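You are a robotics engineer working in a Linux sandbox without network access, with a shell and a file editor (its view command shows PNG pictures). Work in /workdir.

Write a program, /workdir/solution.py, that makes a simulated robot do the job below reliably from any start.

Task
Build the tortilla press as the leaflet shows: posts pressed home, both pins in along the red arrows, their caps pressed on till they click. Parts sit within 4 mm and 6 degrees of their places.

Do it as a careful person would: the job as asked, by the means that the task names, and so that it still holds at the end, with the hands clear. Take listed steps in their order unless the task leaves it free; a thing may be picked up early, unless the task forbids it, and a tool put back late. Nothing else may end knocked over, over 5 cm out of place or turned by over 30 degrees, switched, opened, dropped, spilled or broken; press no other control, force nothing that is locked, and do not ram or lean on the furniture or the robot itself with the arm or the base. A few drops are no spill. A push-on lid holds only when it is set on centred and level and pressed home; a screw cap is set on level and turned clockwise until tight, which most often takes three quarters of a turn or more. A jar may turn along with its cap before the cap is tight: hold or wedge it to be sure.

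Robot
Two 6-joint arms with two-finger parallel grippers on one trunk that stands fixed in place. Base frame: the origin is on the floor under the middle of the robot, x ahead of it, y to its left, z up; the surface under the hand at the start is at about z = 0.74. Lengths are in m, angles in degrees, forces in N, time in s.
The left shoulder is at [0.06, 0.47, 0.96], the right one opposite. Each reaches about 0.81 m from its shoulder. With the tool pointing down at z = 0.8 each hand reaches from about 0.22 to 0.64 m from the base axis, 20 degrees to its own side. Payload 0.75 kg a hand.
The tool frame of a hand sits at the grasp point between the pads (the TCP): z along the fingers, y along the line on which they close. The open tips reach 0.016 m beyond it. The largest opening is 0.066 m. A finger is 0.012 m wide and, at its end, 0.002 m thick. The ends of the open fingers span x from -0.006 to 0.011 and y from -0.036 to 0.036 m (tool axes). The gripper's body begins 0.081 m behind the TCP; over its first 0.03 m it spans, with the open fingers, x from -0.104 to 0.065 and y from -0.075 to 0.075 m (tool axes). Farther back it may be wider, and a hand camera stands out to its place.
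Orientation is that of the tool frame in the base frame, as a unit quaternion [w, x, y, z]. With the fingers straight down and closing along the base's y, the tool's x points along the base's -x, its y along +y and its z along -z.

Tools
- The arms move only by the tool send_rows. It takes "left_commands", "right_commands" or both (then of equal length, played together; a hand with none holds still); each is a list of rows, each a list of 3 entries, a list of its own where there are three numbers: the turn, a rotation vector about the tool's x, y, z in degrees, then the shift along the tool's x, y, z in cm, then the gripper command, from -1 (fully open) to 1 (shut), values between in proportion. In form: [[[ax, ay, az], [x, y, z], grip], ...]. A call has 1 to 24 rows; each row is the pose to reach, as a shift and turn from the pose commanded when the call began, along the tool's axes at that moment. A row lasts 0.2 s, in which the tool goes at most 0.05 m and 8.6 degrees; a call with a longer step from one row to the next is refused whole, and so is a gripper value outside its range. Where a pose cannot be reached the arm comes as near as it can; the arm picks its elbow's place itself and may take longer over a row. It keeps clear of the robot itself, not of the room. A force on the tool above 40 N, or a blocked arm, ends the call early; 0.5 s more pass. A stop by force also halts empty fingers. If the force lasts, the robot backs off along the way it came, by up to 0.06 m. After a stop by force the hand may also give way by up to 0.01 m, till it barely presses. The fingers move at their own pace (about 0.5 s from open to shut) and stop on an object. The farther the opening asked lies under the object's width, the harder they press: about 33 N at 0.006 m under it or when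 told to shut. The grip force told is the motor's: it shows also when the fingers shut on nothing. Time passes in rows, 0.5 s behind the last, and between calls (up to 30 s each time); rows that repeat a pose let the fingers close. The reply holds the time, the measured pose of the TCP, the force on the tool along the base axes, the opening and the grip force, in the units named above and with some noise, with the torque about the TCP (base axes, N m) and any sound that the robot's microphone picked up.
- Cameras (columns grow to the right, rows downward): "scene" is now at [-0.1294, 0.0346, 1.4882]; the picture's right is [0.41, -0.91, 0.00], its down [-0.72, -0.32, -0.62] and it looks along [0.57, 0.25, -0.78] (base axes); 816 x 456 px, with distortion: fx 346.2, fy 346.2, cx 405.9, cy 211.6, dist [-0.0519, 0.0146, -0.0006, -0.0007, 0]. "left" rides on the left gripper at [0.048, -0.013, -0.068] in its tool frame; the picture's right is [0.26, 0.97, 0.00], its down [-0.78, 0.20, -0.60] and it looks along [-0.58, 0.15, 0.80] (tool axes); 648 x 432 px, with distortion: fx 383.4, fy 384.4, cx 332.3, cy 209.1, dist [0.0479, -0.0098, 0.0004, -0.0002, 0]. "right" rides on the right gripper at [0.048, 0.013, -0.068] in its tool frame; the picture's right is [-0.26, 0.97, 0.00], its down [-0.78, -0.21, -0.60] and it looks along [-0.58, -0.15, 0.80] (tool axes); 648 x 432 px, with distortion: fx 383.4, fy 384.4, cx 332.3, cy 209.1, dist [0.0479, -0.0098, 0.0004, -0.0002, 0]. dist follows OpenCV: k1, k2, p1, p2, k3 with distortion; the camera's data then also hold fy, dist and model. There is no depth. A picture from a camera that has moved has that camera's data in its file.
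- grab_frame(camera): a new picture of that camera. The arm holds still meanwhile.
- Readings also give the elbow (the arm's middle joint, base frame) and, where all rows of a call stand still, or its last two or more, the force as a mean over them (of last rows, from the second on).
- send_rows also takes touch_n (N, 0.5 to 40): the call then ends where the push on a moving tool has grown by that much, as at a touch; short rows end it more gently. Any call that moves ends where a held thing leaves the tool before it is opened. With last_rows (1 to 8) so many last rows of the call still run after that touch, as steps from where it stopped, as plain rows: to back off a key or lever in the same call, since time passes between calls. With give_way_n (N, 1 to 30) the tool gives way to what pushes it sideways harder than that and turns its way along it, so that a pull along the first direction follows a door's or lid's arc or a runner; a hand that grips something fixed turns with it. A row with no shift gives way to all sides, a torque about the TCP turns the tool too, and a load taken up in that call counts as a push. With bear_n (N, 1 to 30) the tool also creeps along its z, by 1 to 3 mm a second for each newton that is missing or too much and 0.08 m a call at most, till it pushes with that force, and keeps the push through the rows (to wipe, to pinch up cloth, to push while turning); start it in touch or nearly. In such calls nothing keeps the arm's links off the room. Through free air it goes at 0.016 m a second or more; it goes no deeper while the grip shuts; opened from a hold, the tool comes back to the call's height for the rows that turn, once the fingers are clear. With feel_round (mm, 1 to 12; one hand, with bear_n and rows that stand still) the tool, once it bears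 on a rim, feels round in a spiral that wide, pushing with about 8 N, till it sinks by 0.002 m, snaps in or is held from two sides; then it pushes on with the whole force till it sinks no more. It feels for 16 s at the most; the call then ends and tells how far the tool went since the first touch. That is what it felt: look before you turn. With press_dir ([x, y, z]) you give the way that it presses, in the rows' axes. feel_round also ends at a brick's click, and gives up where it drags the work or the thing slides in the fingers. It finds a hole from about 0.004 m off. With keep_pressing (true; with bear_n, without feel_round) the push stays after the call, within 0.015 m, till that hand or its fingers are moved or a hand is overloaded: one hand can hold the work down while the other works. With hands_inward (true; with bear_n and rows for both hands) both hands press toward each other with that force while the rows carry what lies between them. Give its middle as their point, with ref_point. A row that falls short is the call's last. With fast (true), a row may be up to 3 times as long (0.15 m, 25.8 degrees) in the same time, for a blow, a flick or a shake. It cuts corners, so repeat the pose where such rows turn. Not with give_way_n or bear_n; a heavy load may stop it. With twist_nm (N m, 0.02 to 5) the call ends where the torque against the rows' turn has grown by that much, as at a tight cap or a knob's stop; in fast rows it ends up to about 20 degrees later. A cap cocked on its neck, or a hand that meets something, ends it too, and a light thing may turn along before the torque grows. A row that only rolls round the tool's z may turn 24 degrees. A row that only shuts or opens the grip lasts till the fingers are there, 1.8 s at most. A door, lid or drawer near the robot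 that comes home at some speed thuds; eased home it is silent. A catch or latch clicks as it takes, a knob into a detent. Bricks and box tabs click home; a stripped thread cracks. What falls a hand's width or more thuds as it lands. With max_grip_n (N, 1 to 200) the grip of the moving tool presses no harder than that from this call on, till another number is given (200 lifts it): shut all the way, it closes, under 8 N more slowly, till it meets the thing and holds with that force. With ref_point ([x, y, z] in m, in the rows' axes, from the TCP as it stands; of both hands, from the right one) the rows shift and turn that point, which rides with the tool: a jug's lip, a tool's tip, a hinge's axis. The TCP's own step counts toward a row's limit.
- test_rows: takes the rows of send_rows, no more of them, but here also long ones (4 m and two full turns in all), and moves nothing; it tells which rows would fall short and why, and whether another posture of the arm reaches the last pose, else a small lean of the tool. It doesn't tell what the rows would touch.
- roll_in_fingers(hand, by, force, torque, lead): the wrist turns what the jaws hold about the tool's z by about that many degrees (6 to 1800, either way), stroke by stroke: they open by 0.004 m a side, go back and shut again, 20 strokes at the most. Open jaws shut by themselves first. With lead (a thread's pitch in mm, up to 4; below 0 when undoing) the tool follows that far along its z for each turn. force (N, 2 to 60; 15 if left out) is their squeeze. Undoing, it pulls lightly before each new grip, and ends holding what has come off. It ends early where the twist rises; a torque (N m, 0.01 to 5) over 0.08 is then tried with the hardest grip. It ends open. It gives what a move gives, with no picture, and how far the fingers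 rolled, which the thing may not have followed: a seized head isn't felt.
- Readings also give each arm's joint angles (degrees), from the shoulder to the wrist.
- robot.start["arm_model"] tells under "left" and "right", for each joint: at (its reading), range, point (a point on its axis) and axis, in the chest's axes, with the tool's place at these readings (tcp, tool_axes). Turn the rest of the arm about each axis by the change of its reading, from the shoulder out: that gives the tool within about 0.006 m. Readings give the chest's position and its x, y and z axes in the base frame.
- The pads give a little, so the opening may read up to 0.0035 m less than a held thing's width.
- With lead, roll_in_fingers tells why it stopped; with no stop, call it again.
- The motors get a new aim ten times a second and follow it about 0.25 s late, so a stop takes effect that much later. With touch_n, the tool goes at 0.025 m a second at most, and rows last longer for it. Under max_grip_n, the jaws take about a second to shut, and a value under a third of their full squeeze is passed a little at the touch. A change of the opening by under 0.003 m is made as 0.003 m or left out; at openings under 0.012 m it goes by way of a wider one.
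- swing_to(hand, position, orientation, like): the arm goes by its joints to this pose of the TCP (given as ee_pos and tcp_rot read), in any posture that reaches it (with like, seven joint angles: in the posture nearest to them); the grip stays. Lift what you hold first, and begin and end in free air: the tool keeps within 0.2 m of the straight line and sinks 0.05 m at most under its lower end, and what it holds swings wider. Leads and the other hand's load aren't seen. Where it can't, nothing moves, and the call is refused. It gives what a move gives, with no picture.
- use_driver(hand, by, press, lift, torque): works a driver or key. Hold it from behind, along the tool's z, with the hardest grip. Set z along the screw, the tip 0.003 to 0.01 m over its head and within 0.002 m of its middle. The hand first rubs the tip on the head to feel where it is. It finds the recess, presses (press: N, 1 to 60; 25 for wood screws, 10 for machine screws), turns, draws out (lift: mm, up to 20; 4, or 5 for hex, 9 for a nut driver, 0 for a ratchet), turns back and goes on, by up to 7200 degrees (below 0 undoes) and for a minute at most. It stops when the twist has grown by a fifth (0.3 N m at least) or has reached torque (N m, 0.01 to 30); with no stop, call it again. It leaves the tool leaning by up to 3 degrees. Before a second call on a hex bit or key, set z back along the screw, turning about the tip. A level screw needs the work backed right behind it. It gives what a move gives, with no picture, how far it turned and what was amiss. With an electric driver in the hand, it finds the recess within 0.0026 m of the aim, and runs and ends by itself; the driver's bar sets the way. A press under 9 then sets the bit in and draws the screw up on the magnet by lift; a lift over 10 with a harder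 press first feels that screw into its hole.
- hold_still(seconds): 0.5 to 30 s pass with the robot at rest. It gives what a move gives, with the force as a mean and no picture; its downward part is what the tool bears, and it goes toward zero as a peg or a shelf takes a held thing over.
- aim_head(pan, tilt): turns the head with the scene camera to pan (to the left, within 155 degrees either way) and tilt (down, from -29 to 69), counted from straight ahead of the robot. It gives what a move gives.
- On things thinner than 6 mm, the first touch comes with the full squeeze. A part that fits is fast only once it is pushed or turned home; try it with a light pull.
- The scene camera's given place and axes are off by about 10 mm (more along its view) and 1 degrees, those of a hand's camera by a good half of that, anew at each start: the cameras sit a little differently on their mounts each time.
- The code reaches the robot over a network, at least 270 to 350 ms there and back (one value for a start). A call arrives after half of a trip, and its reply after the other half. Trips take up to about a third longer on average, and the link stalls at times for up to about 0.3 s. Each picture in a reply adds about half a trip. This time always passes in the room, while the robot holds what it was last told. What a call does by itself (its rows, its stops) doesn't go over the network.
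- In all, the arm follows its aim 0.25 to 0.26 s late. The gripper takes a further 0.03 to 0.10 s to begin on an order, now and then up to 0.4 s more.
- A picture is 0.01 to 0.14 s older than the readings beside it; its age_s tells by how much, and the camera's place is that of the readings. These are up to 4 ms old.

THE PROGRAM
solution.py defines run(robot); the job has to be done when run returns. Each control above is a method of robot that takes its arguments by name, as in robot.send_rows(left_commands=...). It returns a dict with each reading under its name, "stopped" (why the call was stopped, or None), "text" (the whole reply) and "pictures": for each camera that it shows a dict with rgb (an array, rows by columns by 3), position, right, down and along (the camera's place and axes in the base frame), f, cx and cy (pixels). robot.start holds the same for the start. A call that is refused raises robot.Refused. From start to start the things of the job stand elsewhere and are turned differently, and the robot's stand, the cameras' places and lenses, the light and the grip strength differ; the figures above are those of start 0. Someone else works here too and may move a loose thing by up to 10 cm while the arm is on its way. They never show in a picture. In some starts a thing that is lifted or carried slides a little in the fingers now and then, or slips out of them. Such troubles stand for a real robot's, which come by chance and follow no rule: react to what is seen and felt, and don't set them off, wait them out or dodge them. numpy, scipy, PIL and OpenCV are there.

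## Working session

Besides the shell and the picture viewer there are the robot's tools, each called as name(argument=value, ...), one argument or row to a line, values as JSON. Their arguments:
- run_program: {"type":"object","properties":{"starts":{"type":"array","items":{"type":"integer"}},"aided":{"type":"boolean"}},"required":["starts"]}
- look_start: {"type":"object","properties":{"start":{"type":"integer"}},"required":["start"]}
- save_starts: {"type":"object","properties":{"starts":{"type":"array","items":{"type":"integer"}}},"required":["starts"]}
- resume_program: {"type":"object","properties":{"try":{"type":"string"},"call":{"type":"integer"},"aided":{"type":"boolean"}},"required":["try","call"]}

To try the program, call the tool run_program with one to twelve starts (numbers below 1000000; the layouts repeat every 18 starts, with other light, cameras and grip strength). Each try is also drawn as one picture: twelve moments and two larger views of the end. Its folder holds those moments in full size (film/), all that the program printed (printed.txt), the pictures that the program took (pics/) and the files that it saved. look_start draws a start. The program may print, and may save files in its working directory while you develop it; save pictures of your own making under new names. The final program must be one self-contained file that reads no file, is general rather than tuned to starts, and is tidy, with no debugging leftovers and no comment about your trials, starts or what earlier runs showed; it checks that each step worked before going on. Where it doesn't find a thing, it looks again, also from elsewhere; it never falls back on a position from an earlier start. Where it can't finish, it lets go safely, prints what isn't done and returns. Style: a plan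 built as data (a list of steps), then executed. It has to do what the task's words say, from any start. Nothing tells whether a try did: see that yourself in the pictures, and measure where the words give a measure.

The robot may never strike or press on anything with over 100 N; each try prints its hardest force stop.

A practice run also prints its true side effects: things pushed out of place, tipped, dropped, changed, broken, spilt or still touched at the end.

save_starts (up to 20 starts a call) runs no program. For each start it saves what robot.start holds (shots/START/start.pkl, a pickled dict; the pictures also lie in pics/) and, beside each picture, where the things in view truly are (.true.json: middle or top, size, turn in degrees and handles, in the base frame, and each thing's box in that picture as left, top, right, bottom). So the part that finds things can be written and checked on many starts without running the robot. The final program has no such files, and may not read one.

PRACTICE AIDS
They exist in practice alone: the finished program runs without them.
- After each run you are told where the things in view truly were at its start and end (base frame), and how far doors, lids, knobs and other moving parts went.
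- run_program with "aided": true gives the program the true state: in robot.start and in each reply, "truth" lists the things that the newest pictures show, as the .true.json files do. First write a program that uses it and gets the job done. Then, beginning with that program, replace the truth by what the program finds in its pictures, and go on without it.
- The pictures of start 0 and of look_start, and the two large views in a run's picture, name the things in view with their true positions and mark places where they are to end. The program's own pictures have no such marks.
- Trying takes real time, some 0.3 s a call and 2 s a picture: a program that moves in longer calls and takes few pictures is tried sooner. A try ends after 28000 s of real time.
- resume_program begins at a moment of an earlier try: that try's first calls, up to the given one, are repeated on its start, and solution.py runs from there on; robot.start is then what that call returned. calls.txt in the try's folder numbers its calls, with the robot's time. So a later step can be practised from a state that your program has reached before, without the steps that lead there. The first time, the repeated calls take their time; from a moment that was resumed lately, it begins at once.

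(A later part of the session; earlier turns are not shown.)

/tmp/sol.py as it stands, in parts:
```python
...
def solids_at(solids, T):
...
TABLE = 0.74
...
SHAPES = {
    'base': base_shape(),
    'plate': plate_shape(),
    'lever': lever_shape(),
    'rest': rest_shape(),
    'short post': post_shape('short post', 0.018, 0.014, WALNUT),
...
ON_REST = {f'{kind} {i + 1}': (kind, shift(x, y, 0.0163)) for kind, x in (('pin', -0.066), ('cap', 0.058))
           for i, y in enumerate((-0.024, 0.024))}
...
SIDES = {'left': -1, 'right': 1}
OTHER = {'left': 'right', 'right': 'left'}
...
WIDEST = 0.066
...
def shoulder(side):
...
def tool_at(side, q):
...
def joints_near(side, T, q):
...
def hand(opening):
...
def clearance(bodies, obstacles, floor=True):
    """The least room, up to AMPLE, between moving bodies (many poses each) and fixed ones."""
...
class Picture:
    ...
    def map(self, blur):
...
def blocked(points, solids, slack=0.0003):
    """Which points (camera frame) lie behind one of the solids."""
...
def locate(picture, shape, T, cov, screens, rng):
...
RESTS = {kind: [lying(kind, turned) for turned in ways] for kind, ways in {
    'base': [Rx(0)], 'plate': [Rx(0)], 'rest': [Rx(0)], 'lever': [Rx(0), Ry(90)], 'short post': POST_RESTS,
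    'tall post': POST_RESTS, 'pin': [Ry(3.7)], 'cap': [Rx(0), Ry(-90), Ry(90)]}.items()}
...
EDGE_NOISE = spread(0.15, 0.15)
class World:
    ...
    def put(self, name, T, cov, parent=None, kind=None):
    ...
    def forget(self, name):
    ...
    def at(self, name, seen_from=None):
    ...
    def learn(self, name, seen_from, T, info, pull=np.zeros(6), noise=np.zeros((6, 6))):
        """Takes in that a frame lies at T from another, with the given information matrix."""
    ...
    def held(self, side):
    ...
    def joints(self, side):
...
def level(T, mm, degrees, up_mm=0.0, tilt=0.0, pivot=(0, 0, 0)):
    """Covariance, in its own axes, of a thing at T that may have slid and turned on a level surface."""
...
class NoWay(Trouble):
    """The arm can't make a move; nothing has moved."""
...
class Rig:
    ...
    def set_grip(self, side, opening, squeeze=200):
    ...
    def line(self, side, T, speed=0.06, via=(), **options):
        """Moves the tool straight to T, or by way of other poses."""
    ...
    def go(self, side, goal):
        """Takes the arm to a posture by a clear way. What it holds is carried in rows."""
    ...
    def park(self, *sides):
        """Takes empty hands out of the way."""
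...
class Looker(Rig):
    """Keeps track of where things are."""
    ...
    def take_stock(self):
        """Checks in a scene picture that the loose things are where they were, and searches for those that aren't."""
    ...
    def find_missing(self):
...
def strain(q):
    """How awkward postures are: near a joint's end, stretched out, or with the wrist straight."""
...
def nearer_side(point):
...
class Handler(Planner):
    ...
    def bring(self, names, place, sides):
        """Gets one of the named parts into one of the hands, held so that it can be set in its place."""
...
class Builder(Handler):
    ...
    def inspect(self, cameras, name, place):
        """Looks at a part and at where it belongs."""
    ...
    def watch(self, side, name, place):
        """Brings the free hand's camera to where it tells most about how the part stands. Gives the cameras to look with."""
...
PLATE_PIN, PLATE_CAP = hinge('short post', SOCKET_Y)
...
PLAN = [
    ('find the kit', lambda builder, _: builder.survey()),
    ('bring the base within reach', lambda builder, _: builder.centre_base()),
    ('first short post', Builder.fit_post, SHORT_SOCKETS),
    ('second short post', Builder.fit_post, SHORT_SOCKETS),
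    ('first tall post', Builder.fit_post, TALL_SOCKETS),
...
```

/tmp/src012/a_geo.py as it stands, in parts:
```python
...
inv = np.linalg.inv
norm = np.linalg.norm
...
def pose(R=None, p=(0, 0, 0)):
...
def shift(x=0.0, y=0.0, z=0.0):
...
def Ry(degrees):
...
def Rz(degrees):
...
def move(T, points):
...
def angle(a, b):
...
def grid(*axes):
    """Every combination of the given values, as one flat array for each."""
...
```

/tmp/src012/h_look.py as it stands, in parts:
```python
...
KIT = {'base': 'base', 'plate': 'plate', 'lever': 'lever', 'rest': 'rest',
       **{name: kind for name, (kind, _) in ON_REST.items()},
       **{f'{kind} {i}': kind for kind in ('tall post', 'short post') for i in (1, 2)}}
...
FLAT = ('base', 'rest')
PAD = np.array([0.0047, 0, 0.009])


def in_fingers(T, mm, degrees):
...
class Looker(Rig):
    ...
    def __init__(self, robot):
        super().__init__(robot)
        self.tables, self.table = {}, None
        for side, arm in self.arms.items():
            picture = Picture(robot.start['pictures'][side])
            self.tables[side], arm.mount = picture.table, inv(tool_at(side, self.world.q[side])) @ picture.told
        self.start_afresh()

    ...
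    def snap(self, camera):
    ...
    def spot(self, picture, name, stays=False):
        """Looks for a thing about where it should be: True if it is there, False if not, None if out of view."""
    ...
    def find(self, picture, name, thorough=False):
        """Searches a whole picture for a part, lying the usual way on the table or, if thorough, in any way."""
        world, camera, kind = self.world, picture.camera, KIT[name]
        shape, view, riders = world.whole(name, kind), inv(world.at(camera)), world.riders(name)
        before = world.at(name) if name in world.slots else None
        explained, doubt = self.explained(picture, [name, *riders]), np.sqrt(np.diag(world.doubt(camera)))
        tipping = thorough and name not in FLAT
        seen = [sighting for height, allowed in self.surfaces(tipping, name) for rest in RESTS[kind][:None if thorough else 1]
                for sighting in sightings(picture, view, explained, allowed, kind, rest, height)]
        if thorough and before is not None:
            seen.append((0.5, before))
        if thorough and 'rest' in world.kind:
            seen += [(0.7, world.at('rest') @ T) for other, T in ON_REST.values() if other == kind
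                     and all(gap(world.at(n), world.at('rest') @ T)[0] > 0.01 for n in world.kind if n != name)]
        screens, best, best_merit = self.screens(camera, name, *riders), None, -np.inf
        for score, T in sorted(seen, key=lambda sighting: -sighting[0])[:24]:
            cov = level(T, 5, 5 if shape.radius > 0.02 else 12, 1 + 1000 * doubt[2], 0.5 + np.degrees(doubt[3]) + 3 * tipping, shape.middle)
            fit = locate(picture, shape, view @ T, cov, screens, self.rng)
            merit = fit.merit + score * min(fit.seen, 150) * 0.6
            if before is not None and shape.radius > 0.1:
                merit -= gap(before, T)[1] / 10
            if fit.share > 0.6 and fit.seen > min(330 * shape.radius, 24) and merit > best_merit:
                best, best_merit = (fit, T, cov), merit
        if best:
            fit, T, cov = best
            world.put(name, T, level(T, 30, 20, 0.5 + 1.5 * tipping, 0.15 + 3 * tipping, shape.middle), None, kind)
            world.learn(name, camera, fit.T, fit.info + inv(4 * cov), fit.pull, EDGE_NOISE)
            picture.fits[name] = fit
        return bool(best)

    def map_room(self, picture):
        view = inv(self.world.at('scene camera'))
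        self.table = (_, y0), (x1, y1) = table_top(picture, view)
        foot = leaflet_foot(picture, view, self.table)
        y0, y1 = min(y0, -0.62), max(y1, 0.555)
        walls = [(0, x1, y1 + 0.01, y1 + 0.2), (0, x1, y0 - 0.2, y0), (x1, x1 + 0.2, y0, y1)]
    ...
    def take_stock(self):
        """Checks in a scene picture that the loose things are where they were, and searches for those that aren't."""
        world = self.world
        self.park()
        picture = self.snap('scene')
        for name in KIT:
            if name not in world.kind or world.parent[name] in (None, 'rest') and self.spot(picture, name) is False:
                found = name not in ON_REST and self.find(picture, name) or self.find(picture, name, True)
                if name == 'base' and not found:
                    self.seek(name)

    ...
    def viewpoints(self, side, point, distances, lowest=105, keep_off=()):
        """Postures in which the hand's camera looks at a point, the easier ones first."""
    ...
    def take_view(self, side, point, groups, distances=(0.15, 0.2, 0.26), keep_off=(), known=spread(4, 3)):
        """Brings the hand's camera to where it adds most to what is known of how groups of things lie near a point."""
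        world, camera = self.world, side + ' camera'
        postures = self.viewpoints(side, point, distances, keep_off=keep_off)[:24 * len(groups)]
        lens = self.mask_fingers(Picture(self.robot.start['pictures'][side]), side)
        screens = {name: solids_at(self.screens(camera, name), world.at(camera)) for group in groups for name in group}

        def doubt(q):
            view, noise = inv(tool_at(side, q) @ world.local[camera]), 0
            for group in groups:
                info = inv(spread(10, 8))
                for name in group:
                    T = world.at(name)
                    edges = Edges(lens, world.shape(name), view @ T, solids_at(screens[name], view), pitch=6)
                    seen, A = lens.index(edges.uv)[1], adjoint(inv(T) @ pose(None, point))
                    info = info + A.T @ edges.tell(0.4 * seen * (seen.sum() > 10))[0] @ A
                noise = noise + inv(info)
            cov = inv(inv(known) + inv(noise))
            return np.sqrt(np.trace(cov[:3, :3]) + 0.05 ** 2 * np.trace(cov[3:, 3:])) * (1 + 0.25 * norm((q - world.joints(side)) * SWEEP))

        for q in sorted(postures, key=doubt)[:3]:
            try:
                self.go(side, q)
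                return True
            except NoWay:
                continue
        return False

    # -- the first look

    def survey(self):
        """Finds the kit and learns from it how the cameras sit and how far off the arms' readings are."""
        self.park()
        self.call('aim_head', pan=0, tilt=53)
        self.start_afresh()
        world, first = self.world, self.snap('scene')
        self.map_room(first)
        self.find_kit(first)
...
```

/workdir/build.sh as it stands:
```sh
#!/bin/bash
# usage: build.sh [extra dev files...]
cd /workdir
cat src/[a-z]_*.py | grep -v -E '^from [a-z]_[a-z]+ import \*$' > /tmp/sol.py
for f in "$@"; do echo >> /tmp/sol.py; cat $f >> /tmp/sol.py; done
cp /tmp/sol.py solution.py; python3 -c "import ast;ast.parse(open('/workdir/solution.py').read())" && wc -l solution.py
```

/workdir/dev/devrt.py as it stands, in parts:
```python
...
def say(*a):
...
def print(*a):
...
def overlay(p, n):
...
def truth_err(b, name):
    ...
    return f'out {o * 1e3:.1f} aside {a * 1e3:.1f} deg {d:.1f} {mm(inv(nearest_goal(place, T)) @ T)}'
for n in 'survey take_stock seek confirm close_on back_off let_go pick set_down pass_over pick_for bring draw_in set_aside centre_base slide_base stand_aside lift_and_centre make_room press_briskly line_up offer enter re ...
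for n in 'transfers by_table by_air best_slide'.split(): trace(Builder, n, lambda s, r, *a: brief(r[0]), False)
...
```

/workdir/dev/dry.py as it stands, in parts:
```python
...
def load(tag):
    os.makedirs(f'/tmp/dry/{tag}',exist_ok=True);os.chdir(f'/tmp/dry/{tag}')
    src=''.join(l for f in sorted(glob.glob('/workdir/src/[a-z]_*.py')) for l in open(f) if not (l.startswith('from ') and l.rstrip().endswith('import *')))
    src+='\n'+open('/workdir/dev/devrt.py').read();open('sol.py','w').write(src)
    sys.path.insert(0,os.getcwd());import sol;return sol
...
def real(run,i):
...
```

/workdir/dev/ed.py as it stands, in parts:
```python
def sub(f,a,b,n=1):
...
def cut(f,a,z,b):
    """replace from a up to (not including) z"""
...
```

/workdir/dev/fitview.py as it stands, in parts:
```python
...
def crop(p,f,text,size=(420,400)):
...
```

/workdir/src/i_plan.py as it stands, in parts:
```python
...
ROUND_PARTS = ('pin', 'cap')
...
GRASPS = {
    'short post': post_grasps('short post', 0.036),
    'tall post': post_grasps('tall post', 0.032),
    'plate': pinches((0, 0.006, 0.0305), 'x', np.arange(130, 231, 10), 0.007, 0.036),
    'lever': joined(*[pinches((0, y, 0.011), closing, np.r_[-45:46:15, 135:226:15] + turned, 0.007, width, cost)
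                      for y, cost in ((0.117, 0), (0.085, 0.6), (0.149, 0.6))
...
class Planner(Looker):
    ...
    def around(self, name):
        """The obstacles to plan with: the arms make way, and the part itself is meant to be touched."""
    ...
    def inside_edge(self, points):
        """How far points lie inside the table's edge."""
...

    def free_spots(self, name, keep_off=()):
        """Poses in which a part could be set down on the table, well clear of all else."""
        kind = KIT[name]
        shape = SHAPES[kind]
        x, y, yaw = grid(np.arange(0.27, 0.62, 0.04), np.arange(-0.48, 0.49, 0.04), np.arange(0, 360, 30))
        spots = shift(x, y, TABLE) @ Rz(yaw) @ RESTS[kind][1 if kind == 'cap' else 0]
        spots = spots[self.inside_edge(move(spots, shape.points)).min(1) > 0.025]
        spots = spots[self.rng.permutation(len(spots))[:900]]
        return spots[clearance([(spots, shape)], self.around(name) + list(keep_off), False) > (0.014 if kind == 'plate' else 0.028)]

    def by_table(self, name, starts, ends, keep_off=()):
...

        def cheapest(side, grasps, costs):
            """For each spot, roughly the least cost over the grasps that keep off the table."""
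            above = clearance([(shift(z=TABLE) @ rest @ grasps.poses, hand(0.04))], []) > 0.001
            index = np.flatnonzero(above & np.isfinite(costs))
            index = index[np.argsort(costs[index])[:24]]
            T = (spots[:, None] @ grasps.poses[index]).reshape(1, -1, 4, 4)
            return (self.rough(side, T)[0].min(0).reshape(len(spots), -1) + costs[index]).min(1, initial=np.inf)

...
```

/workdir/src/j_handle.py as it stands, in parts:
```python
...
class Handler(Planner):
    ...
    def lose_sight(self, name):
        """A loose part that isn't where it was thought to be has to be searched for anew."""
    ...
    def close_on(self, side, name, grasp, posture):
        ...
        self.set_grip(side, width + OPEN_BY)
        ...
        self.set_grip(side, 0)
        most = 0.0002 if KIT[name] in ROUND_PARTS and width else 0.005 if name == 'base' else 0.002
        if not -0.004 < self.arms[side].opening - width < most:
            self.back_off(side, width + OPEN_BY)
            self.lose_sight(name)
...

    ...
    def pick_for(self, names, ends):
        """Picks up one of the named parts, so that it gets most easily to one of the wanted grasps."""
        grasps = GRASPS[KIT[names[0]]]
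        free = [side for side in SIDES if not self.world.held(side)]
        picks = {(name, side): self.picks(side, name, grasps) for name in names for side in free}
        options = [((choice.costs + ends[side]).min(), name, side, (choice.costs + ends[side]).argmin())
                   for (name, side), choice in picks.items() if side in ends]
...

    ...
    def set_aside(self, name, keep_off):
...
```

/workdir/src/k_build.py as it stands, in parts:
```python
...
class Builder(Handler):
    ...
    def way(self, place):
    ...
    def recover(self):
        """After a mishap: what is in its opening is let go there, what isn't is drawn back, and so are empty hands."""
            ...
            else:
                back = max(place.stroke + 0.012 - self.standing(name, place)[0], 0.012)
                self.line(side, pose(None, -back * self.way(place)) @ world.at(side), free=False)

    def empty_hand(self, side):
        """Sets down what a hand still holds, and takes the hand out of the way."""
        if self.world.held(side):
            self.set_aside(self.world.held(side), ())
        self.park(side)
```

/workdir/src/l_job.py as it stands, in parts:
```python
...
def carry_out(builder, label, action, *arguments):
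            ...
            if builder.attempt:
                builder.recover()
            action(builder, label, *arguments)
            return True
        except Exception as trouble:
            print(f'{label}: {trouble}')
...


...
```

```bash
cd /workdir; cat > /tmp/e1.py <<'EOF'
import sys; sys.path.insert(0,'/workdir/dev')
from ed import *
# looking
sub('h_look.py', "        self.tables, self.table = {}, None\n", "        self.tables, self.table, self.unsure = {}, None, set()\n")
sub('h_look.py', '''        if best:
            fit, T, cov = best
            world.put(name, T, level(T, 30, 20, 0.5 + 1.5 * tipping, 0.15 + 3 * tipping, shape.middle), None, kind)
            world.learn(name, camera, fit.T, fit.info + inv(4 * cov), fit.pull, EDGE_NOISE)
            picture.fits[name] = fit
        return bool(best)
''', '''        if best:
            self.take_in(picture, name, *best, tipping)
            self.unsure |= {name} if kind == 'cap' else set()
        return bool(best)

    def take_in(self, picture, name, fit, T, cov, tipping):
        """Notes a part that was looked for about T and found."""
        middle = SHAPES[KIT[name]].middle
        self.world.put(name, T, level(T, 30, 20, 0.5 + 1.5 * tipping, 0.15 + 3 * tipping, middle), None, KIT[name])
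        self.world.learn(name, picture.camera, fit.T, fit.info + inv(4 * cov), fit.pull, EDGE_NOISE)
        picture.fits[name] = fit
''')
sub('h_look.py', '''            if name not in world.kind or world.parent[name] in (None, 'rest') and self.spot(picture, name) is False:
''', '''            gone = name in world.kind and world.parent[name] in (None, 'rest') and self.spot(picture, name) is False
            if name not in world.kind or gone and (name not in ON_REST or picture.fits[name].share < 0.3):
''')
sub('h_look.py', '''    # -- the first look
''', '''    def view_anew(self, point, earlier, name):
        """Brings a free hand's camera to a clear view of a point on a part, unlike the earlier ones. Gives the hand."""
        world = self.world
        for side in sorted((side for side in SIDES if not world.held(side)), key=lambda side: norm(point - shoulder(side))):
            camera, postures = side + ' camera', self.viewpoints(side, point, (0.14, 0.18), 120)[:150]
            eyes = (tool_at(side, postures) @ world.local[camera])[:, :3, 3] - point
            screens = solids_at(self.screens(camera, name), pose(None, -point) @ world.at(camera))
            novelty = np.minimum(np.min([angle(eyes, eye) for eye in earlier], 0), 50) * ~blocked(eyes, screens)
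            for i in np.argsort(-novelty.round(-1), kind='stable')[:3]:
                with suppress(NoWay):
                    self.park(OTHER[side])
                    self.set_grip(side, WIDEST)
                    self.go(side, postures[i])
                    earlier.append(eyes[i])
                    return side
        raise NoWay(f'there is no good view of the {KIT[name]}')

    def make_out(self, name):
        """A loose cap looks much the same however it lies; close views from several sides tell where its mouth is."""
        world, shape, merits, earlier = self.world, self.world.shape(name), 0, [Z]
        for _ in range(3):
            middle = move(world.at(name), shape.middle)
            picture = self.snap(self.view_anew(middle, earlier, name))
            view, screens = inv(world.at(picture.camera)), self.screens(picture.camera, name)
            poses = pose(None, middle) @ CAP_TURNS @ pose(None, -shape.middle)
            covs = [level(T, 5, 12, 3, 6, shape.middle) for T in poses]
            fits = [locate(picture, shape, view @ T, cov, screens, self.rng) for T, cov in zip(poses, covs)]
            merits = merits + np.maximum([fit.merit for fit in fits], -5)
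            best = merits.argmax()
            if fits[best].share > 0.55:
                self.take_in(picture, name, fits[best], poses[best], covs[best], True)
        self.unsure.discard(name)

    # -- the first look
''')
sub('h_look.py', "PAD = np.array([0.0047, 0, 0.009])\n", "PAD = np.array([0.0047, 0, 0.009])\nCAP_TURNS = np.concatenate([Rz(np.arange(0, 360, 30)), Ry([-90, 90])])\n")
sub('h_look.py', '''            try:
                self.go(side, q)
                return True
            except NoWay:
                continue
''', '''            with suppress(NoWay):
                self.go(side, q)
                return True
''')
# handling
sub('j_handle.py', '''        most = 0.0002 if KIT[name] in ROUND_PARTS and width else 0.005 if name == 'base' else 0.002
        if not -0.004 < self.arms[side].opening - width < most:
''', '''        least, most = (-0.0022, 0.0002) if KIT[name] in ROUND_PARTS and width else (-0.004, 0.005 if name == 'base' else 0.002)
        if not least < self.arms[side].opening - width < most:
''')
sub('j_handle.py', '''        grasps = GRASPS[KIT[names[0]]]
        free = [side''', '''        grasps = GRASPS[KIT[names[0]]]
        for name in self.unsure & set(names):
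            self.make_out(name)
        free = [side''')
# planning
cut('i_plan.py', "    def free_spots(self", "        def cheapest(side", '''    def free_spots(self, name, rest, keep_off):
        """Poses in which a part, resting so, could be set down on the table well clear of all else."""
        shape, wanted = self.world.shape(name), 0.014 if name == 'plate' else 0.028
        x, y, yaw = grid(np.arange(0.27, 0.62, 0.04), np.arange(-0.48, 0.49, 0.04), np.arange(0, 360, 30))
        spots = shift(x, y, TABLE) @ Rz(yaw) @ rest
        spots = spots[self.inside_edge(move(spots, shape.points)).min(1) > 0.025]
        spots = spots[self.rng.permutation(len(spots))[:900]]
        return spots[clearance([(spots, shape)], self.around(name) + list(keep_off), False) > wanted]

    def by_table(self, name, starts, ends, keep_off=()):
        """The cheapest way of setting a part down for another grasp: cost, giver, its grasp, the spot and the posture.

        A cap is stood on its mouth if it can be, lest it roll."""
        for rest in RESTS[KIT[name]][1 if KIT[name] == 'cap' else 0::-1]:
            cost, *how = self.by_spots(name, rest, self.free_spots(name, rest, keep_off), starts, ends)
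            if how:
                break
        return cost, *how

    def by_spots(self, name, rest, spots, starts, ends):
        grasps = GRASPS[KIT[name]]
        if not len(spots):
            return (np.inf,)

''')
# recovery
sub('k_build.py', '''                self.line(side, pose(None, -back * self.way(place)) @ world.at(side), free=False)

''', '''                self.line(side, pose(None, -back * self.way(place)) @ world.at(side), free=False)

    def lay_down_and_forget(self):
        """When a step keeps failing, a held part may lie otherwise than thought: it is set down, to be found anew."""
        for name in filter(None, map(self.world.held, SIDES)):
            self.set_aside(name, ())
            self.lose_sight(name)

''')
sub('l_job.py', '''                builder.recover()
            action''', '''                builder.recover()
            if builder.attempt == 3:
                builder.lay_down_and_forget()
            action''')
EOF
python3 /tmp/e1.py; sed -n 1,109p src/a_geo.py
```

```text
from functools import lru_cache
from typing import NamedTuple

import cv2
import numpy as np
from scipy.spatial.transform import Rotation

# ---------------------------------------------------------------- geometry

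inv = np.linalg.inv
norm = np.linalg.norm
X, Y, Z = np.eye(3)


def pose(R=None, p=(0, 0, 0)):
    R, p = np.eye(3) if R is None else R, np.asarray(p, float)
    T = np.zeros(np.broadcast_shapes(R.shape[:-2], p.shape[:-1]) + (4, 4))
    T[..., :3, :3], T[..., :3, 3], T[..., 3, 3] = R, p, 1
    return T


def shift(x=0.0, y=0.0, z=0.0):
    return pose(None, np.stack(np.broadcast_arrays(x, y, z), -1))


def about(axis, degrees):
    a = np.radians(degrees)
    T = np.tile(np.eye(4), np.shape(a) + (1, 1))
    i, j = (axis + 1) % 3, (axis + 2) % 3
    T[..., i, i] = T[..., j, j] = np.cos(a)
    T[..., j, i], T[..., i, j] = np.sin(a), -np.sin(a)
    return T


def Rx(degrees):
    return about(0, degrees)


def Ry(degrees):
    return about(1, degrees)


def Rz(degrees):
    return about(2, degrees)


def turn(vector):
    """The turn by a rotation vector in degrees."""
    return pose(Rotation.from_rotvec(vector, degrees=True).as_matrix())


def move(T, points):
    points = np.asarray(points, float)
    if points.ndim == 1:
        return T[..., :3, :3] @ points + T[..., :3, 3]
    return points @ np.swapaxes(T[..., :3, :3], -1, -2) + T[..., None, :3, 3]


def twist(v):
    """Pose of a step given as a shift in m and a turn in rad."""
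    v = np.asarray(v, float)
    return pose(Rotation.from_rotvec(v[..., 3:]).as_matrix(), v[..., :3])


def twist_of(T):
    return np.concatenate([T[..., :3, 3], Rotation.from_matrix(T[..., :3, :3]).as_rotvec()], -1)


def gap(A, B):
    """Distance in m and angle in degrees between two poses."""
    v = twist_of(inv(A) @ B)
    return norm(v[..., :3], axis=-1), np.degrees(norm(v[..., 3:], axis=-1))


def between(A, B, count):
    """Poses on the straight way from A to B, without A."""
    return A @ twist(np.arange(1, count + 1)[:, None] / count * twist_of(inv(A) @ B))


def adjoint(T):
    R = T[:3, :3]
    return np.block([[R, np.cross(T[:3, 3], R.T).T], [np.zeros((3, 3)), R]])


def unit(v):
    return v / np.maximum(norm(v, axis=-1, keepdims=True), 1e-12)


def angle(a, b):
    return np.degrees(np.arccos(np.clip(np.sum(unit(a) * unit(b), -1), -1, 1)))


def aligned(a, b):
    """The least turn that takes direction a to direction b."""
    return turn(unit(np.cross(a, b)) * angle(a, b))


def wrap(a):
    return (a + 180) % 360 - 180


def spread(mm, degrees):
    """Covariance of a pose from its standard deviations along and about its axes."""
    return np.diag(np.r_[np.ones(3) * mm / 1000, np.radians(np.ones(3) * degrees)] ** 2)


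def grid(*axes):
    """Every combination of the given values, as one flat array for each."""
    return [a.ravel() for a in np.meshgrid(*axes, indexing='ij')]
```

```bash
cd /workdir; sed -i 's/^from functools import lru_cache/from contextlib import suppress\nfrom functools import lru_cache/' src/a_geo.py
sed -i "s/press_briskly line_up/press_briskly lay_down_and_forget line_up/" dev/devrt.py
cat >> dev/devrt.py <<'EOF'
_take_in = Looker.take_in
def take_in(self, picture, name, fit, *a):
    _take_in(self, picture, name, fit, *a)
    say('take_in', picture.camera[:5], name, f'seen {fit.seen:.0f} sh {fit.share:.2f} merit {fit.merit:.1f}', 'axis', self.world.at(name)[:3, 0].round(2), truth_err(self, name)); overlay(picture, self.robot.n)
Looker.take_in = take_in
_make_out = Looker.make_out
def make_out(self, name):
    global locate
    say('> make_out', name); real = locate; got = []
    def spy(*a):
        f = real(*a); got.append(f.merit)
        if len(got) % 14 == 0: say('  merits', np.maximum(got[-14:], -5).round().astype(int))
        return f
    locate = spy
    try: _make_out(self, name)
    finally: locate = real
Looker.make_out = make_out
EOF
cat > dev/x_drop.py <<'EOF'
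def drops(b, label):
    rng = np.random.default_rng(int(b.robot.start['left_ee_pos'][0] * 1e4))
    for i in range(6):
        name = f'cap {1 + i % 2}'; side = nearer_side(move(b.world.at('base'), X))
        say('------- round', i, name)
        for attempt in range(3):
            try:
                if attempt: b.recover()
                b.take_stock(); b.find_missing()
                side, name, posture = b.bring([name], PLATE_CAP, [side])
                b.park(OTHER[side]); b.go(side, posture)
                b.inspect(b.watch(side, name, PLATE_CAP), name, PLATE_CAP); print('round', i, 'held well')
                b.park(OTHER[side])
                if i > 3: b.set_aside(name, ()); break
                for _ in range(50):
                    T = b.world.at(side).copy(); T[:3, 3] = rng.uniform(0.3, 0.48), -SIDES[side] * rng.uniform(0.05, 0.36), rng.uniform(0.81, 0.87)
                    q = joints_near(side, T, b.world.joints(side))
                    if np.isfinite(q).all() and np.isfinite(strain(q)):
                        with suppress(NoWay):
                            b.go(side, q); break
                b.world.forget(name); b.set_grip(side, 0.045)
                break
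            except Exception as e: print('round', i, e)
PLAN[2:] = [('drops', drops)]
EOF
./build.sh dev/devrt.py dev/x_drop.py; grep -n "^SIDES" src/*.py; sed -i 's/def take_view_unused//' dev/dry.py; python3 dev/dry.py 2
```

```text
2854 solution.py
src/c_arms.py:5:SIDES = {'left': -1, 'right': 1}
2 t=853 calls=514 pics=166 cpu=67 base [389.  28. -99.] slide=1 down=2 air=3 | #514 The press is built.
```

run_program(
  starts=[66,63,67,61],
  aided=true,
)

```text
start 66: the program ran to its end; ended at 698 s after 309 calls; force stops 0; side effects: none; picture: runs/019_start66/film.png
truly, at the start (base frame, m): tortilla press base middle [0.411, 0.021, 0.757], turned -91.0 degrees; press plate middle [0.496, 0.238, 0.761], turned -81.0 degrees; lever middle [0.51, 0.428, 0.751], turned -82.0 degrees; steel pin middle [0.412, -0.149, 0.757], turned 15.0 degrees; steel pin middle [0.366, -0.161, 0.757], turned 15.0 degrees; short post middle [0.492, -0.341, 0.75], turned 3.0 degrees; short post middle [0.385, -0.372, 0.75], turned 116.0 degrees; tall post middle [0.254, -0.166, 0.75], turned -77.0 degrees; tall post middle [0.665, -0.19, 0.75], turned 21.0 degrees; red cap middle [0.436, -0.24, 0.756], turned 15.0 degrees; red cap middle [0.39, -0.252, 0.756], turned 15.0 degrees; pin rest middle [0.396, -0.18, 0.748], turned -75.0 degrees; leaflet middle [0.76, 0.093, 0.873], turned -91.0 degrees
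truly, at the end (base frame, m): tortilla press base middle [0.411, 0.021, 0.757], turned -91.0 degrees; press plate middle [0.496, 0.238, 0.761], turned -81.0 degrees; lever middle [0.51, 0.428, 0.751], turned -82.0 degrees; steel pin middle [0.412, -0.148, 0.757], turned 14.0 degrees; steel pin middle [0.365, -0.16, 0.757], turned 14.0 degrees; short post middle [0.492, -0.341, 0.75], turned 3.0 degrees; short post middle [0.385, -0.372, 0.75], turned 116.0 degrees; tall post middle [0.254, -0.166, 0.75], turned -77.0 degrees; tall post middle [0.665, -0.19, 0.75], turned 21.0 degrees; red cap middle [0.315, -0.48, 0.75], turned 105.0 degrees; red cap middle [0.394, -0.48, 0.751], turned 30.0 degrees; pin rest middle [0.395, -0.179, 0.748], turned -77.0 degrees
#34 round 0 held well
#57 round 1 held well
#81 round 2 the cap did not come along
#149 round 2 held well
#180 round 3 held well
#242 round 4 held well
#269 round 5 the cap lies otherwise than expected
#298 round 5 held well
#309 The press is built.

start 63: the program ran to its end; ended at 642 s after 292 calls; force stops 0; side effects: none; picture: runs/019_start63/film.png
truly, at the start (base frame, m): tortilla press base middle [0.526, -0.047, 0.757], turned 89.0 degrees; press plate middle [0.452, 0.201, 0.761], turned 94.0 degrees; lever middle [0.573, 0.355, 0.751], turned -88.0 degrees; steel pin middle [0.342, -0.244, 0.757], turned -1.0 degrees; steel pin middle [0.294, -0.244, 0.757], turned -1.0 degrees; short post middle [0.464, -0.196, 0.75], turned 55.0 degrees; short post middle [0.633, -0.203, 0.75], turned -107.0 degrees; tall post middle [0.542, -0.198, 0.75], turned 57.0 degrees; tall post middle [0.562, -0.377, 0.75], turned 89.0 degrees; red cap middle [0.341, -0.338, 0.756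], turned -1.0 degrees; red cap middle [0.293, -0.338, 0.756], turned -1.0 degrees; pin rest middle [0.318, -0.27, 0.748], turned -91.0 degrees
truly, at the end (base frame, m): tortilla press base middle [0.368, -0.006, 0.757], turned 73.0 degrees; press plate middle [0.457, 0.199, 0.761], turned 94.0 degrees; lever middle [0.573, 0.355, 0.751], turned -88.0 degrees; steel pin middle [0.342, -0.244, 0.757], turned -1.0 degrees; steel pin middle [0.294, -0.244, 0.757], turned -1.0 degrees; short post middle [0.464, -0.196, 0.75], turned 55.0 degrees; short post middle [0.633, -0.203, 0.75], turned -107.0 degrees; tall post middle [0.542, -0.198, 0.75], turned 57.0 degrees; tall post middle [0.562, -0.377, 0.75], turned 89.0 degrees; red cap middle [0.34, 0.398, 0.751], turned 120.0 degrees; red cap middle [0.38, 0.48, 0.75], turned 27.0 degrees; pin rest middle [0.318, -0.27, 0.748], turned -91.0 degrees
#70 round 0 held well
#115 round 1 held well
#148 round 2 held well
#173 round 3 the cap did not come along
#201 round 3 held well
#232 round 4 held well
#281 round 5 held well
#292 The press is built.

start 67: the program ran to its end; ended at 654 s after 305 calls; force stops 0; side effects: none; picture: runs/019_start67/film.png
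truly, at the start (base frame, m): tortilla press base middle [0.376, -0.049, 0.757], turned -106.0 degrees; press plate middle [0.355, 0.207, 0.761], turned -98.0 degrees; lever middle [0.392, 0.418, 0.751], turned -62.0 degrees; steel pin middle [0.365, -0.259, 0.757], turned -6.0 degrees; steel pin middle [0.317, -0.254, 0.757], turned -6.0 degrees; short post middle [0.449, -0.247, 0.75], turned 167.0 degrees; short post middle [0.469, -0.45, 0.75], turned -171.0 degrees; tall post middle [0.361, -0.453, 0.75], turned -177.0 degrees; tall post middle [0.564, -0.284, 0.75], turned 131.0 degrees; red cap middle [0.354, -0.352, 0.756], turned -6.0 degrees; red cap middle [0.306, -0.347, 0.756], turned -6.0 degrees; pin rest middle [0.339, -0.282, 0.748], turned -96.0 degrees
truly, at the end (base frame, m): tortilla press base middle [0.377, -0.007, 0.757], turned -85.0 degrees; press plate middle [0.355, 0.207, 0.761], turned -98.0 degrees; lever middle [0.392, 0.418, 0.751], turned -62.0 degrees; steel pin middle [0.361, -0.26, 0.757], turned -8.0 degrees; steel pin middle [0.314, -0.253, 0.757], turned -8.0 degrees; short post middle [0.453, -0.247, 0.75], turned 164.0 degrees; short post middle [0.469, -0.45, 0.75], turned -171.0 degrees; tall post middle [0.361, -0.453, 0.75], turned -177.0 degrees; tall post middle [0.564, -0.284, 0.75], turned 131.0 degrees; red cap middle [0.591, -0.44, 0.751], turned -119.0 degrees; red cap middle [0.431, -0.358, 0.75], turned -130.0 degrees; pin rest middle [0.334, -0.282, 0.748], turned -98.0 degrees; leaflet middle [0.783, -0.149, 0.873], turned -85.0 degrees
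#53 round 0 held well
#72 round 1 held well
#174 round 2 held well
#227 round 3 held well
#257 round 4 held well
#295 round 5 held well
#305 The press is built.

start 61: the program ran to its end; ended at 518 s after 229 calls; force stops 0; side effects: none; picture: runs/019_start61/film.png
truly, at the start (base frame, m): tortilla press base middle [0.442, -0.034, 0.757], turned -101.0 degrees; press plate middle [0.512, 0.202, 0.761], turned -90.0 degrees; lever middle [0.459, 0.385, 0.751], turned -95.0 degrees; steel pin middle [0.487, -0.229, 0.757], turned 10.0 degrees; steel pin middle [0.439, -0.238, 0.757], turned 10.0 degrees; short post middle [0.294, -0.401, 0.75], turned -114.0 degrees; short post middle [0.586, -0.215, 0.75], turned 24.0 degrees; tall post middle [0.338, -0.274, 0.75], turned 59.0 degrees; tall post middle [0.639, -0.405, 0.75], turned 161.0 degrees; red cap middle [0.504, -0.322, 0.756], turned 10.0 degrees; red cap middle [0.457, -0.33, 0.756], turned 10.0 degrees; pin rest middle [0.468, -0.259, 0.748], turned -80.0 degrees
truly, at the end (base frame, m): tortilla press base middle [0.378, -0.025, 0.757], turned -103.0 degrees; press plate middle [0.512, 0.202, 0.761], turned -90.0 degrees; lever middle [0.459, 0.385, 0.751], turned -95.0 degrees; steel pin middle [0.483, -0.201, 0.757], turned 5.0 degrees; steel pin middle [0.434, -0.189, 0.758], turned -155.0 degrees; short post middle [0.294, -0.401, 0.75], turned -114.0 degrees; short post middle [0.586, -0.215, 0.75], turned 24.0 degrees; tall post middle [0.338, -0.274, 0.75], turned 59.0 degrees; tall post middle [0.639, -0.405, 0.75], turned 161.0 degrees; red cap middle [0.458, -0.216, 0.759], turned -3.0 degrees; red cap middle [0.35, -0.436, 0.751], turned 150.0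 degrees
#49 round 0 held well
#67 round 1 held well
#95 round 2 held well
#123 round 3 held well
#153 round 4 held well
#216 round 5 the cap lies otherwise than expected
#227 round 5 there is no way to pick up the cap
#229 round 5 there is no way to pick up the cap
#229 The press is built.
```

```bash
cd /workdir; for s in 66 63 67 61; do echo == $s; grep -E "round|merits|take_in.* cap|> (pick|draw_in|pass_over|set_down|seek) |PRINT|find .* cap|cap .: False" runs/019_start$s/log.txt | sed -E 's/ +/ /g; s/G\[.*//' | cut -c1-130 | awk '/round 2/{f=1} f' | grep -v "^#[0-9]* find" | head -64; done | head -150
```

```text
== 66
#60 ------- round 2 cap 1
#62 scene cap 1: False seen 15 sh 0.46 su 0 [ 0.3 -0.3 0.8 0.3 -0.1 -0. ] err [-5.7 -4.7 4.2]
#62 take_in scene cap 2 seen 8 sh 0.74 merit 1.4 axis [-0. -0. 1.] err [-1.3 -0.8 1.6]
#65 merits [ 0 -2 -5 5 7 3 1 -1 1 8 10 7 10 6]
#65 take_in right cap 1 seen 39 sh 0.91 merit 10.5 axis [ 0.38 -0.92 -0. ] err [-1.2 -7.3 2.5]
#68 merits [ 9 2 6 5 0 9 9 4 6 5 0 9 11 6]
#68 take_in right cap 1 seen 35 sh 0.98 merit 11.4 axis [-0. 0. 1.] err [-1.4 -2.3 1.6]
#71 merits [ 0 1 5 6 11 13 5 2 6 6 11 12 12 7]
#71 take_in right cap 1 seen 38 sh 0.94 merit 11.8 axis [-0.01 -0.01 1. ] err [-5.8 -1.3 0.7]
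#71 > draw_in cap 1
#81 right cap 1: False seen 59 sh 0.00 su 0 [ 0. -0. 0. -0. -0. 0.] err [-65.1 -37.8 -1.1]
#81 PRINT round 2 the cap did not come along
#83 take_in scene cap 1 seen 12 sh 0.64 merit 1.5 axis [ 0. 0. -1.] err [-6. -0.3 0.1]
#86 merits [ 4 1 10 10 3 5 4 4 14 13 7 4 14 10]
#86 take_in right cap 1 seen 55 sh 0.86 merit 14.1 axis [-0.26 -0.96 -0. ] err [-4.9 -4.3 -0. ]
#89 merits [ 1 4 4 1 11 10 1 4 -1 2 13 12 13 7]
#89 take_in right cap 1 seen 41 sh 0.93 merit 12.9 axis [-0.01 -0.01 1. ] err [-2.4 -3.6 0.3]
#92 merits [ 7 7 -2 2 4 3 7 7 -3 3 5 2 10 1]
#92 take_in right cap 1 seen 29 sh 0.94 merit 9.5 axis [-0.01 0. 1. ] err [-2.9 -1.5 0.4]
#92 > draw_in cap 1
#103 right cap 1: False seen 84 sh 0.00 su 0 [ 0. -0. 0. 0. -0. 0.] err [-63. -35.4 -0.8]
#103 take_in right cap 1 seen 50 sh 0.77 merit 9.2 axis [ 0.02 -0.01 -1. ] err [-4.9 -3.7 -0. ]
#107 merits [10 10 5 5 3 2 15 13 11 3 4 1 19 15]
#107 take_in right cap 1 seen 59 sh 0.93 merit 18.6 axis [-0.01 -0. 1. ] err [-5.1 -1.4 0.3]
#110 merits [ 2 6 -1 3 10 7 2 -1 1 11 14 10 14 9]
#110 take_in right cap 1 seen 44 sh 0.93 merit 13.7 axis [-0.02 -0. 1. ] err [-2.5 -3.5 0.3]
#113 merits [11 5 6 5 1 10 11 5 5 6 2 10 12 7]
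#113 take_in right cap 1 seen 36 sh 0.95 merit 11.6 axis [-0.01 0.01 1. ] err [-2.9 -1.9 -0. ]
#113 > draw_in cap 1
#116 right cap 1: False seen 72 sh 0.54 su 1 [ 1.2 -1.1 -1.6 4.2 -0.2 0.9] err [-2.9 -1.9 -0. ]
#116 take_in right cap 1 seen 86 sh 0.75 merit 17.9 axis [0.01 0.01 1. ] err [-4.8 -0.6 0.4]
#126 merits [12 11 6 6 3 11 16 14 9 3 4 8 21 14]
#126 take_in right cap 1 seen 61 sh 0.97 merit 20.6 axis [-0. -0. 1.] err [-5.5 -1.7 0.6]
#129 merits [ 5 7 0 9 10 6 5 8 6 14 16 11 18 15]
#129 take_in right cap 1 seen 57 sh 0.93 merit 18.1 axis [-0.01 -0. 1. ] err [-3.5 -3.3 0.6]
#132 merits [14 1 5 4 7 12 11 -1 6 4 10 14 17 12]
#132 take_in right cap 1 seen 57 sh 0.91 merit 17.4 axis [-0.01 -0. 1. ] err [-2.3 -1.7 0.6]
#132 > pick right cap 1 
#149 PRINT round 2 held well
#153 ------- round 3 cap 2
#155 take_in scene cap 1 seen 14 sh 0.65 merit 2.1 axis [ 0.51 -0.86 0. ] err [-5.7 -3.4 1. ]
#158 merits [-3 9 12 10 -3 0 -5 10 15 12 -2 2 11 5]
#158 take_in right cap 2 seen 56 sh 1.00 merit 14.8 axis [-0.47 -0.88 0.01] err [-5.2 -3.6 2.6]
#161 merits [ 2 15 19 16 -5 3 -3 16 19 16 8 5 3 -3]
#161 take_in right cap 2 seen 56 sh 1.00 merit 19.0 axis [-0.48 -0.88 -0.01] err [-3.9 -1.4 0.5]
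#165 merits [ 2 7 11 9 2 4 2 8 12 9 2 3 4 2]
#165 take_in right cap 2 seen 35 sh 0.99 merit 12.2 axis [-0.48 -0.88 -0.01] err [-4.5 -2. -0.4]
#165 > pick right cap 2 
#180 PRINT round 3 held well
#183 ------- round 4 cap 1
#185 take_in scene cap 2 seen 15 sh 0.67 merit 2.4 axis [ 0. 0. -1.] err [-25.6 1.8 34.1]
#188 merits [ 7 4 8 8 2 9 9 9 14 14 8 8 20 22]
#188 take_in right cap 1 seen 80 sh 0.87 merit 22.0 axis [ 0.02 0.05 -1. ] err [-6.1 -3.3 0.9]
#191 merits [10 11 7 5 6 7 13 14 10 6 6 4 21 24]
#191 take_in right cap 1 seen 84 sh 0.88 merit 24.0 axis [ 0.04 0.01 -1. ] err [-6.5 -1.4 1.4]
#194 merits [10 7 9 4 10 9 4 7 8 0 14 14 21 24]
#194 take_in right cap 1 seen 81 sh 0.90 merit 23.7 axis [-0.04 0.03 -1. ] err [-3.9 -3. 1.3]
#194 > pick right cap 1 
#204 > pass_over right cap 1 [36. 33. 93. 80. 59. 72.] [ 0. 0. 0. 90. 0. 0.] 
#219 > pass_over left cap 1 [45. 23. 89. 17. 52. 32.] [ 0. 0. 0. -90. -0. -0.] 
#242 PRINT round 4 held well
#243 > set_down right cap 1 [ 395. -489. 751. 0. 0. 120.] [ -3. 15. 124. 4. 43. -126.]
#253 ------- round 5 cap 2
#258 merits [-5 -5 -5 -5 -5 -5 -5 -5 -5 -5 -5 -5 -5 -5]
== 63
#119 ------- round 2 cap 1
#121 take_in scene cap 2 seen 14 sh 0.85 merit 3.7 axis [ 0.83 0.56 -0. ] err [ 9.5 -0.1 -0. ]
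#124 merits [ 5 3 9 10 8 10 12 3 10 10 1 5 19 21]
#124 take_in left cap 1 seen 82 sh 0.84 merit 21.1 axis [ 0.05 -0.04 -1. ] err [10. 0.7 -0.2]
#127 merits [ 8 4 10 12 8 12 6 3 4 6 2 11 19 22]
#127 take_in left cap 1 seen 85 sh 0.84 merit 21.9 axis [ 0.02 -0.06 -1. ] err [12.8 2.1 0.6]
#130 merits [13 14 8 5 10 4 8 9 4 4 3 2 18 21]
#130 take_in left cap 1 seen 80 sh 0.84 merit 20.7 axis [-0.03 -0.03 -1. ] err [11.2 1. 0.5]
#130 > pick left cap 1 
#148 PRINT round 2 held well
#151 ------- round 3 cap 2
#153 take_in scene cap 1 seen 18 sh 0.72 merit 3.4 axis [ 0. -0. -1.] err [-6.1 -6.5 20. ]
#156 merits [10 19 18 8 8 5 15 19 17 2 6 -2 6 1]
#156 take_in left cap 2 seen 57 sh 0.99 merit 19.3 axis [ 0.8 0.6 -0. ] err [11.8 2. 1.7]
#159 merits [11 14 11 4 2 7 12 16 15 6 1 5 11 5]
#159 take_in left cap 2 seen 48 sh 0.99 merit 16.4 axis [-0.8 -0.6 -0.04] err [ 9.2 -1. 1.8]
#162 merits [ 8 12 10 6 6 3 7 11 9 6 6 1 6 1]
#162 take_in left cap 2 seen 31 sh 0.98 merit 10.6 axis [-0.8 -0.6 -0.01] err [ 9.5 -4.4 1.8]
#162 > draw_in cap 2
#173 left cap 2: False seen 53 sh 0.06 su 7 [-9.3 29.6 -0.1 0.1 0. -0.8] err [-4.7 53.9 -0.4]
#173 PRINT round 3 the cap did not come along
#175 take_in scene cap 2 seen 16 sh 0.87 merit 4.4 axis [ 0.87 0.5 -0. ] err [9.8 2.2 0.2]
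#178 merits [16 21 19 5 6 11 14 18 18 4 3 9 8 2]
#178 take_in left cap 2 seen 75 sh 0.87 merit 20.7 axis [ 0.81 0.58 -0.03] err [11.2 0.6 0.4]
#181 merits [16 20 18 6 1 5 13 18 17 0 2 4 4 -1]
#181 take_in left cap 2 seen 58 sh 0.99 merit 20.1 axis [0.81 0.59 0. ] err [11.6 0.8 1.6]
#186 merits [17 21 19 4 9 8 15 20 18 7 8 8 15 10]
#186 take_in left cap 2 seen 78 sh 0.87 merit 21.3 axis [ 0.8 0.6 -0.05] err [10.4 -1.6 1.7]
#186 > pick left cap 2 
#201 PRINT round 3 held well
#205 ------- round 4 cap 1
#207 take_in scene cap 2 seen 16 sh 0.81 merit 3.9 axis [0.12 0.99 0. ] err [ 7.9 2.3 -0. ]
#210 merits [-5 -5 -5 -5 -5 -4 -5 -5 -5 -5 -5 -5 4 -2]
#210 take_in left cap 1 seen 61 sh 0.94 merit 4.1 axis [-0.07 0.03 1. ] err [ 2.4 6.3 12.2]
#213 merits [ 3 5 2 -2 1 -3 7 9 6 -3 2 -5 15 8]
#213 take_in left cap 1 seen 60 sh 0.98 merit 14.9 axis [-0.03 -0.01 1. ] err [ 4.2 -1.7 7.1]
#216 merits [ 1 8 13 11 -2 4 4 4 8 6 -1 6 17 12]
#216 take_in left cap 1 seen 62 sh 0.96 merit 17.5 axis [0. 0.01 1. ] err [12.8 4.1 4.2]
#216 > pick left cap 1 
#232 PRINT round 4 held well
#233 > set_down left cap 1 [390. 480. 740. 47. -81. 47.] [ 18. 14. 134. -54. 38. -57.]
#244 ------- round 5 cap 2
#249 merits [ 3 13 19 20 13 5 3 15 22 22 15 4 11 6]
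#249 take_in left cap 2 seen 80 sh 0.88 merit 21.7 axis [-0.25 -0.97 -0.05] err [9.3 1.6 0.4]
#252 merits [ 2 7 17 16 10 3 3 8 18 17 10 2 4 2]
#252 take_in left cap 2 seen 57 sh 0.95 merit 17.7 axis [-0.29 -0.96 -0.01] err [10.2 -0.2 -0.7]
#255 merits [ 5 8 14 14 7 5 6 13 19 18 12 7 5 0]
#255 take_in left cap 2 seen 54 sh 1.00 merit 18.7 axis [-0.28 -0.96 0.02] err [ 9.3 0.3 -0.6]
#255 > draw_in cap 2
#266 > pick left cap 2 
#281 PRINT round 5 held well
#282 > set_down left cap 2 [ 359. 405. 751. -0. -0. -150.] [ 12. 11. 130. 2. 40. 41.]
#292 PRINT The press is built.
== 67
#75 ------- round 2 cap 1
#77 take_in scene cap 2 seen 17 sh 0.86 merit 4.6 axis [-0. -0. -1.] err [ 2.8 2. -3.1]
#80 merits [ 7 14 14 9 4 3 -3 16 17 12 2 4 15 9]
#80 take_in right cap 1 seen 50 sh 0.99 merit 17.3 axis [-0.64 -0.77 0. ] err [ 1.1 -1.5 -0.1]
#84 merits [-3 12 13 7 1 0 -4 13 14 10 3 -1 2 -4]
#84 take_in right cap 1 seen 43 sh 0.96 merit 13.8 axis [-0.63 -0.77 0.02] err [ 3.8 0.2 -0.7]
#87 merits [ 6 16 17 12 9 10 5 15 16 11 10 11 4 0]
#87 take_in right cap 1 seen 49 sh 0.98 merit 16.3 axis [-0.61 -0.79 -0.06] err [ 2.7 -0.2 -1.3]
#87 > draw_in cap 1
#97 > draw_in cap 1
#107 take_in right cap 1 seen 72 sh 0.99 merit 24.2 axis [-0.88 -0.47 -0.02] err [ 0.2 -2.1 -1.4]
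#111 merits [16 19 15 4 6 5 15 18 13 -1 1 -1 7 4]
#111 take_in right cap 1 seen 59 sh 0.95 merit 19.0 axis [0.87 0.49 0.02] err [ 0.8 -0.7 -2.2]
#114 merits [17 19 15 2 1 3 17 20 17 1 -5 3 3 -1]
#114 take_in right cap 1 seen 66 sh 0.95 merit 20.4 axis [-0.9 -0.45 0.02] err [-2.5 -3.4 -4.2]
#117 merits [13 15 12 7 9 4 14 16 12 8 12 7 3 -3]
#117 take_in right cap 1 seen 53 sh 0.92 merit 16.3 axis [-0.89 -0.45 -0.01] err [-0. -2.4 -4. ]
#117 > draw_in cap 1
#128 right cap 1: False seen 65 sh 0.00 su 0 [ 0. -0. 0. -0. -0. -0.] err [-8.8 48.2 -3.4]
#128 take_in right cap 1 seen 65 sh 0.99 merit 22.2 axis [-0.88 -0.47 0.01] err [ 0.6 -2.3 -1. ]
#132 merits [15 17 13 2 5 3 15 16 17 -1 0 1 1 -3]
#132 take_in right cap 1 seen 76 sh 0.85 merit 17.0 axis [-0.87 -0.49 -0.02] err [-0.4 -0. -1.7]
#135 merits [17 20 17 6 9 10 19 22 18 7 9 5 13 8]
#135 take_in right cap 1 seen 74 sh 0.92 merit 22.1 axis [-0.88 -0.47 0.04] err [-0.9 -1.7 -3.8]
#138 merits [16 20 16 10 13 10 16 19 15 9 12 -4 3 -5]
#138 take_in right cap 1 seen 61 sh 0.92 merit 18.5 axis [-0.87 -0.49 -0.06] err [ 3.1 -2.6 -4.2]
#138 > draw_in cap 1
#149 take_in right cap 1 seen 68 sh 0.63 merit 9.3 axis [ 0. -0. -1.] err [ 1.2 -1.5 -0.3]
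#153 merits [ 2 5 4 12 15 11 2 5 3 7 9 7 20 14]
#153 take_in right cap 1 seen 61 sh 0.95 merit 19.7 axis [-0.02 -0.01 1. ] err [-1. 1.8 -0. ]
```

```bash
cd /workdir; cat > dev/crop.py <<'EOF'
# usage: crop.py out run:call ...  -> crops round the red blob in raw picture and overlay
import sys,glob,cv2,numpy as np
tiles=[]
for a in sys.argv[2:]:
    run,n=a.split(':');n=int(n);d=glob.glob(f'/workdir/runs/{run}*')[0]
    ov=cv2.imread(f'{d}/v{n:04d}.jpg');fs=sorted(glob.glob(f'{d}/pics/{n:03d}_*.png'))
    b,g,r=[x.astype(float)+8 for x in cv2.split(ov)];m=((r>1.9*g)&(r>1.9*b)&(r>50)).astype(np.uint8)
    m=cv2.morphologyEx(m,cv2.MORPH_OPEN,np.ones((5,5)));k,l,st,c=cv2.connectedComponentsWithStats(m)
    if k<2: x,y=324,216
    else: x,y=c[1+np.argmax(st[1:,4]/(1+((c[1:]-[324,230])**2).sum(1)/80**2))].astype(int)
    def cut(im): return cv2.resize(cv2.getRectSubPix(im,(110,110),(float(x),float(y))),(220,220),interpolation=cv2.INTER_CUBIC)
    t=cut(ov);cv2.putText(t,a[-8:],(3,14),0,.5,(0,255,255),1);tiles.append(t)
while len(tiles)%8: tiles.append(np.zeros_like(tiles[0]))
cv2.imwrite(sys.argv[1],np.vstack([np.hstack(tiles[i:i+8]) for i in range(0,len(tiles),8)]))
EOF
python3 dev/crop.py /tmp/m.jpg $(for n in 65 68 71 126 129 132 158 161 165 188 191 194; do echo 019_start66:$n; done) $(for n in 124 127 130 156 159 162 178 181 186 249 252 255; do echo 019_start63:$n; done) $(for n in 80 84 87 111 114 117 132 135; do echo 019_start67:$n; done); ls runs/019_start66/pics | head -8
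```

```text
000_left.json
000_left.png
000_right.json
000_right.png
000_scene.json
000_scene.png
005_scene.json
005_scene.png
```

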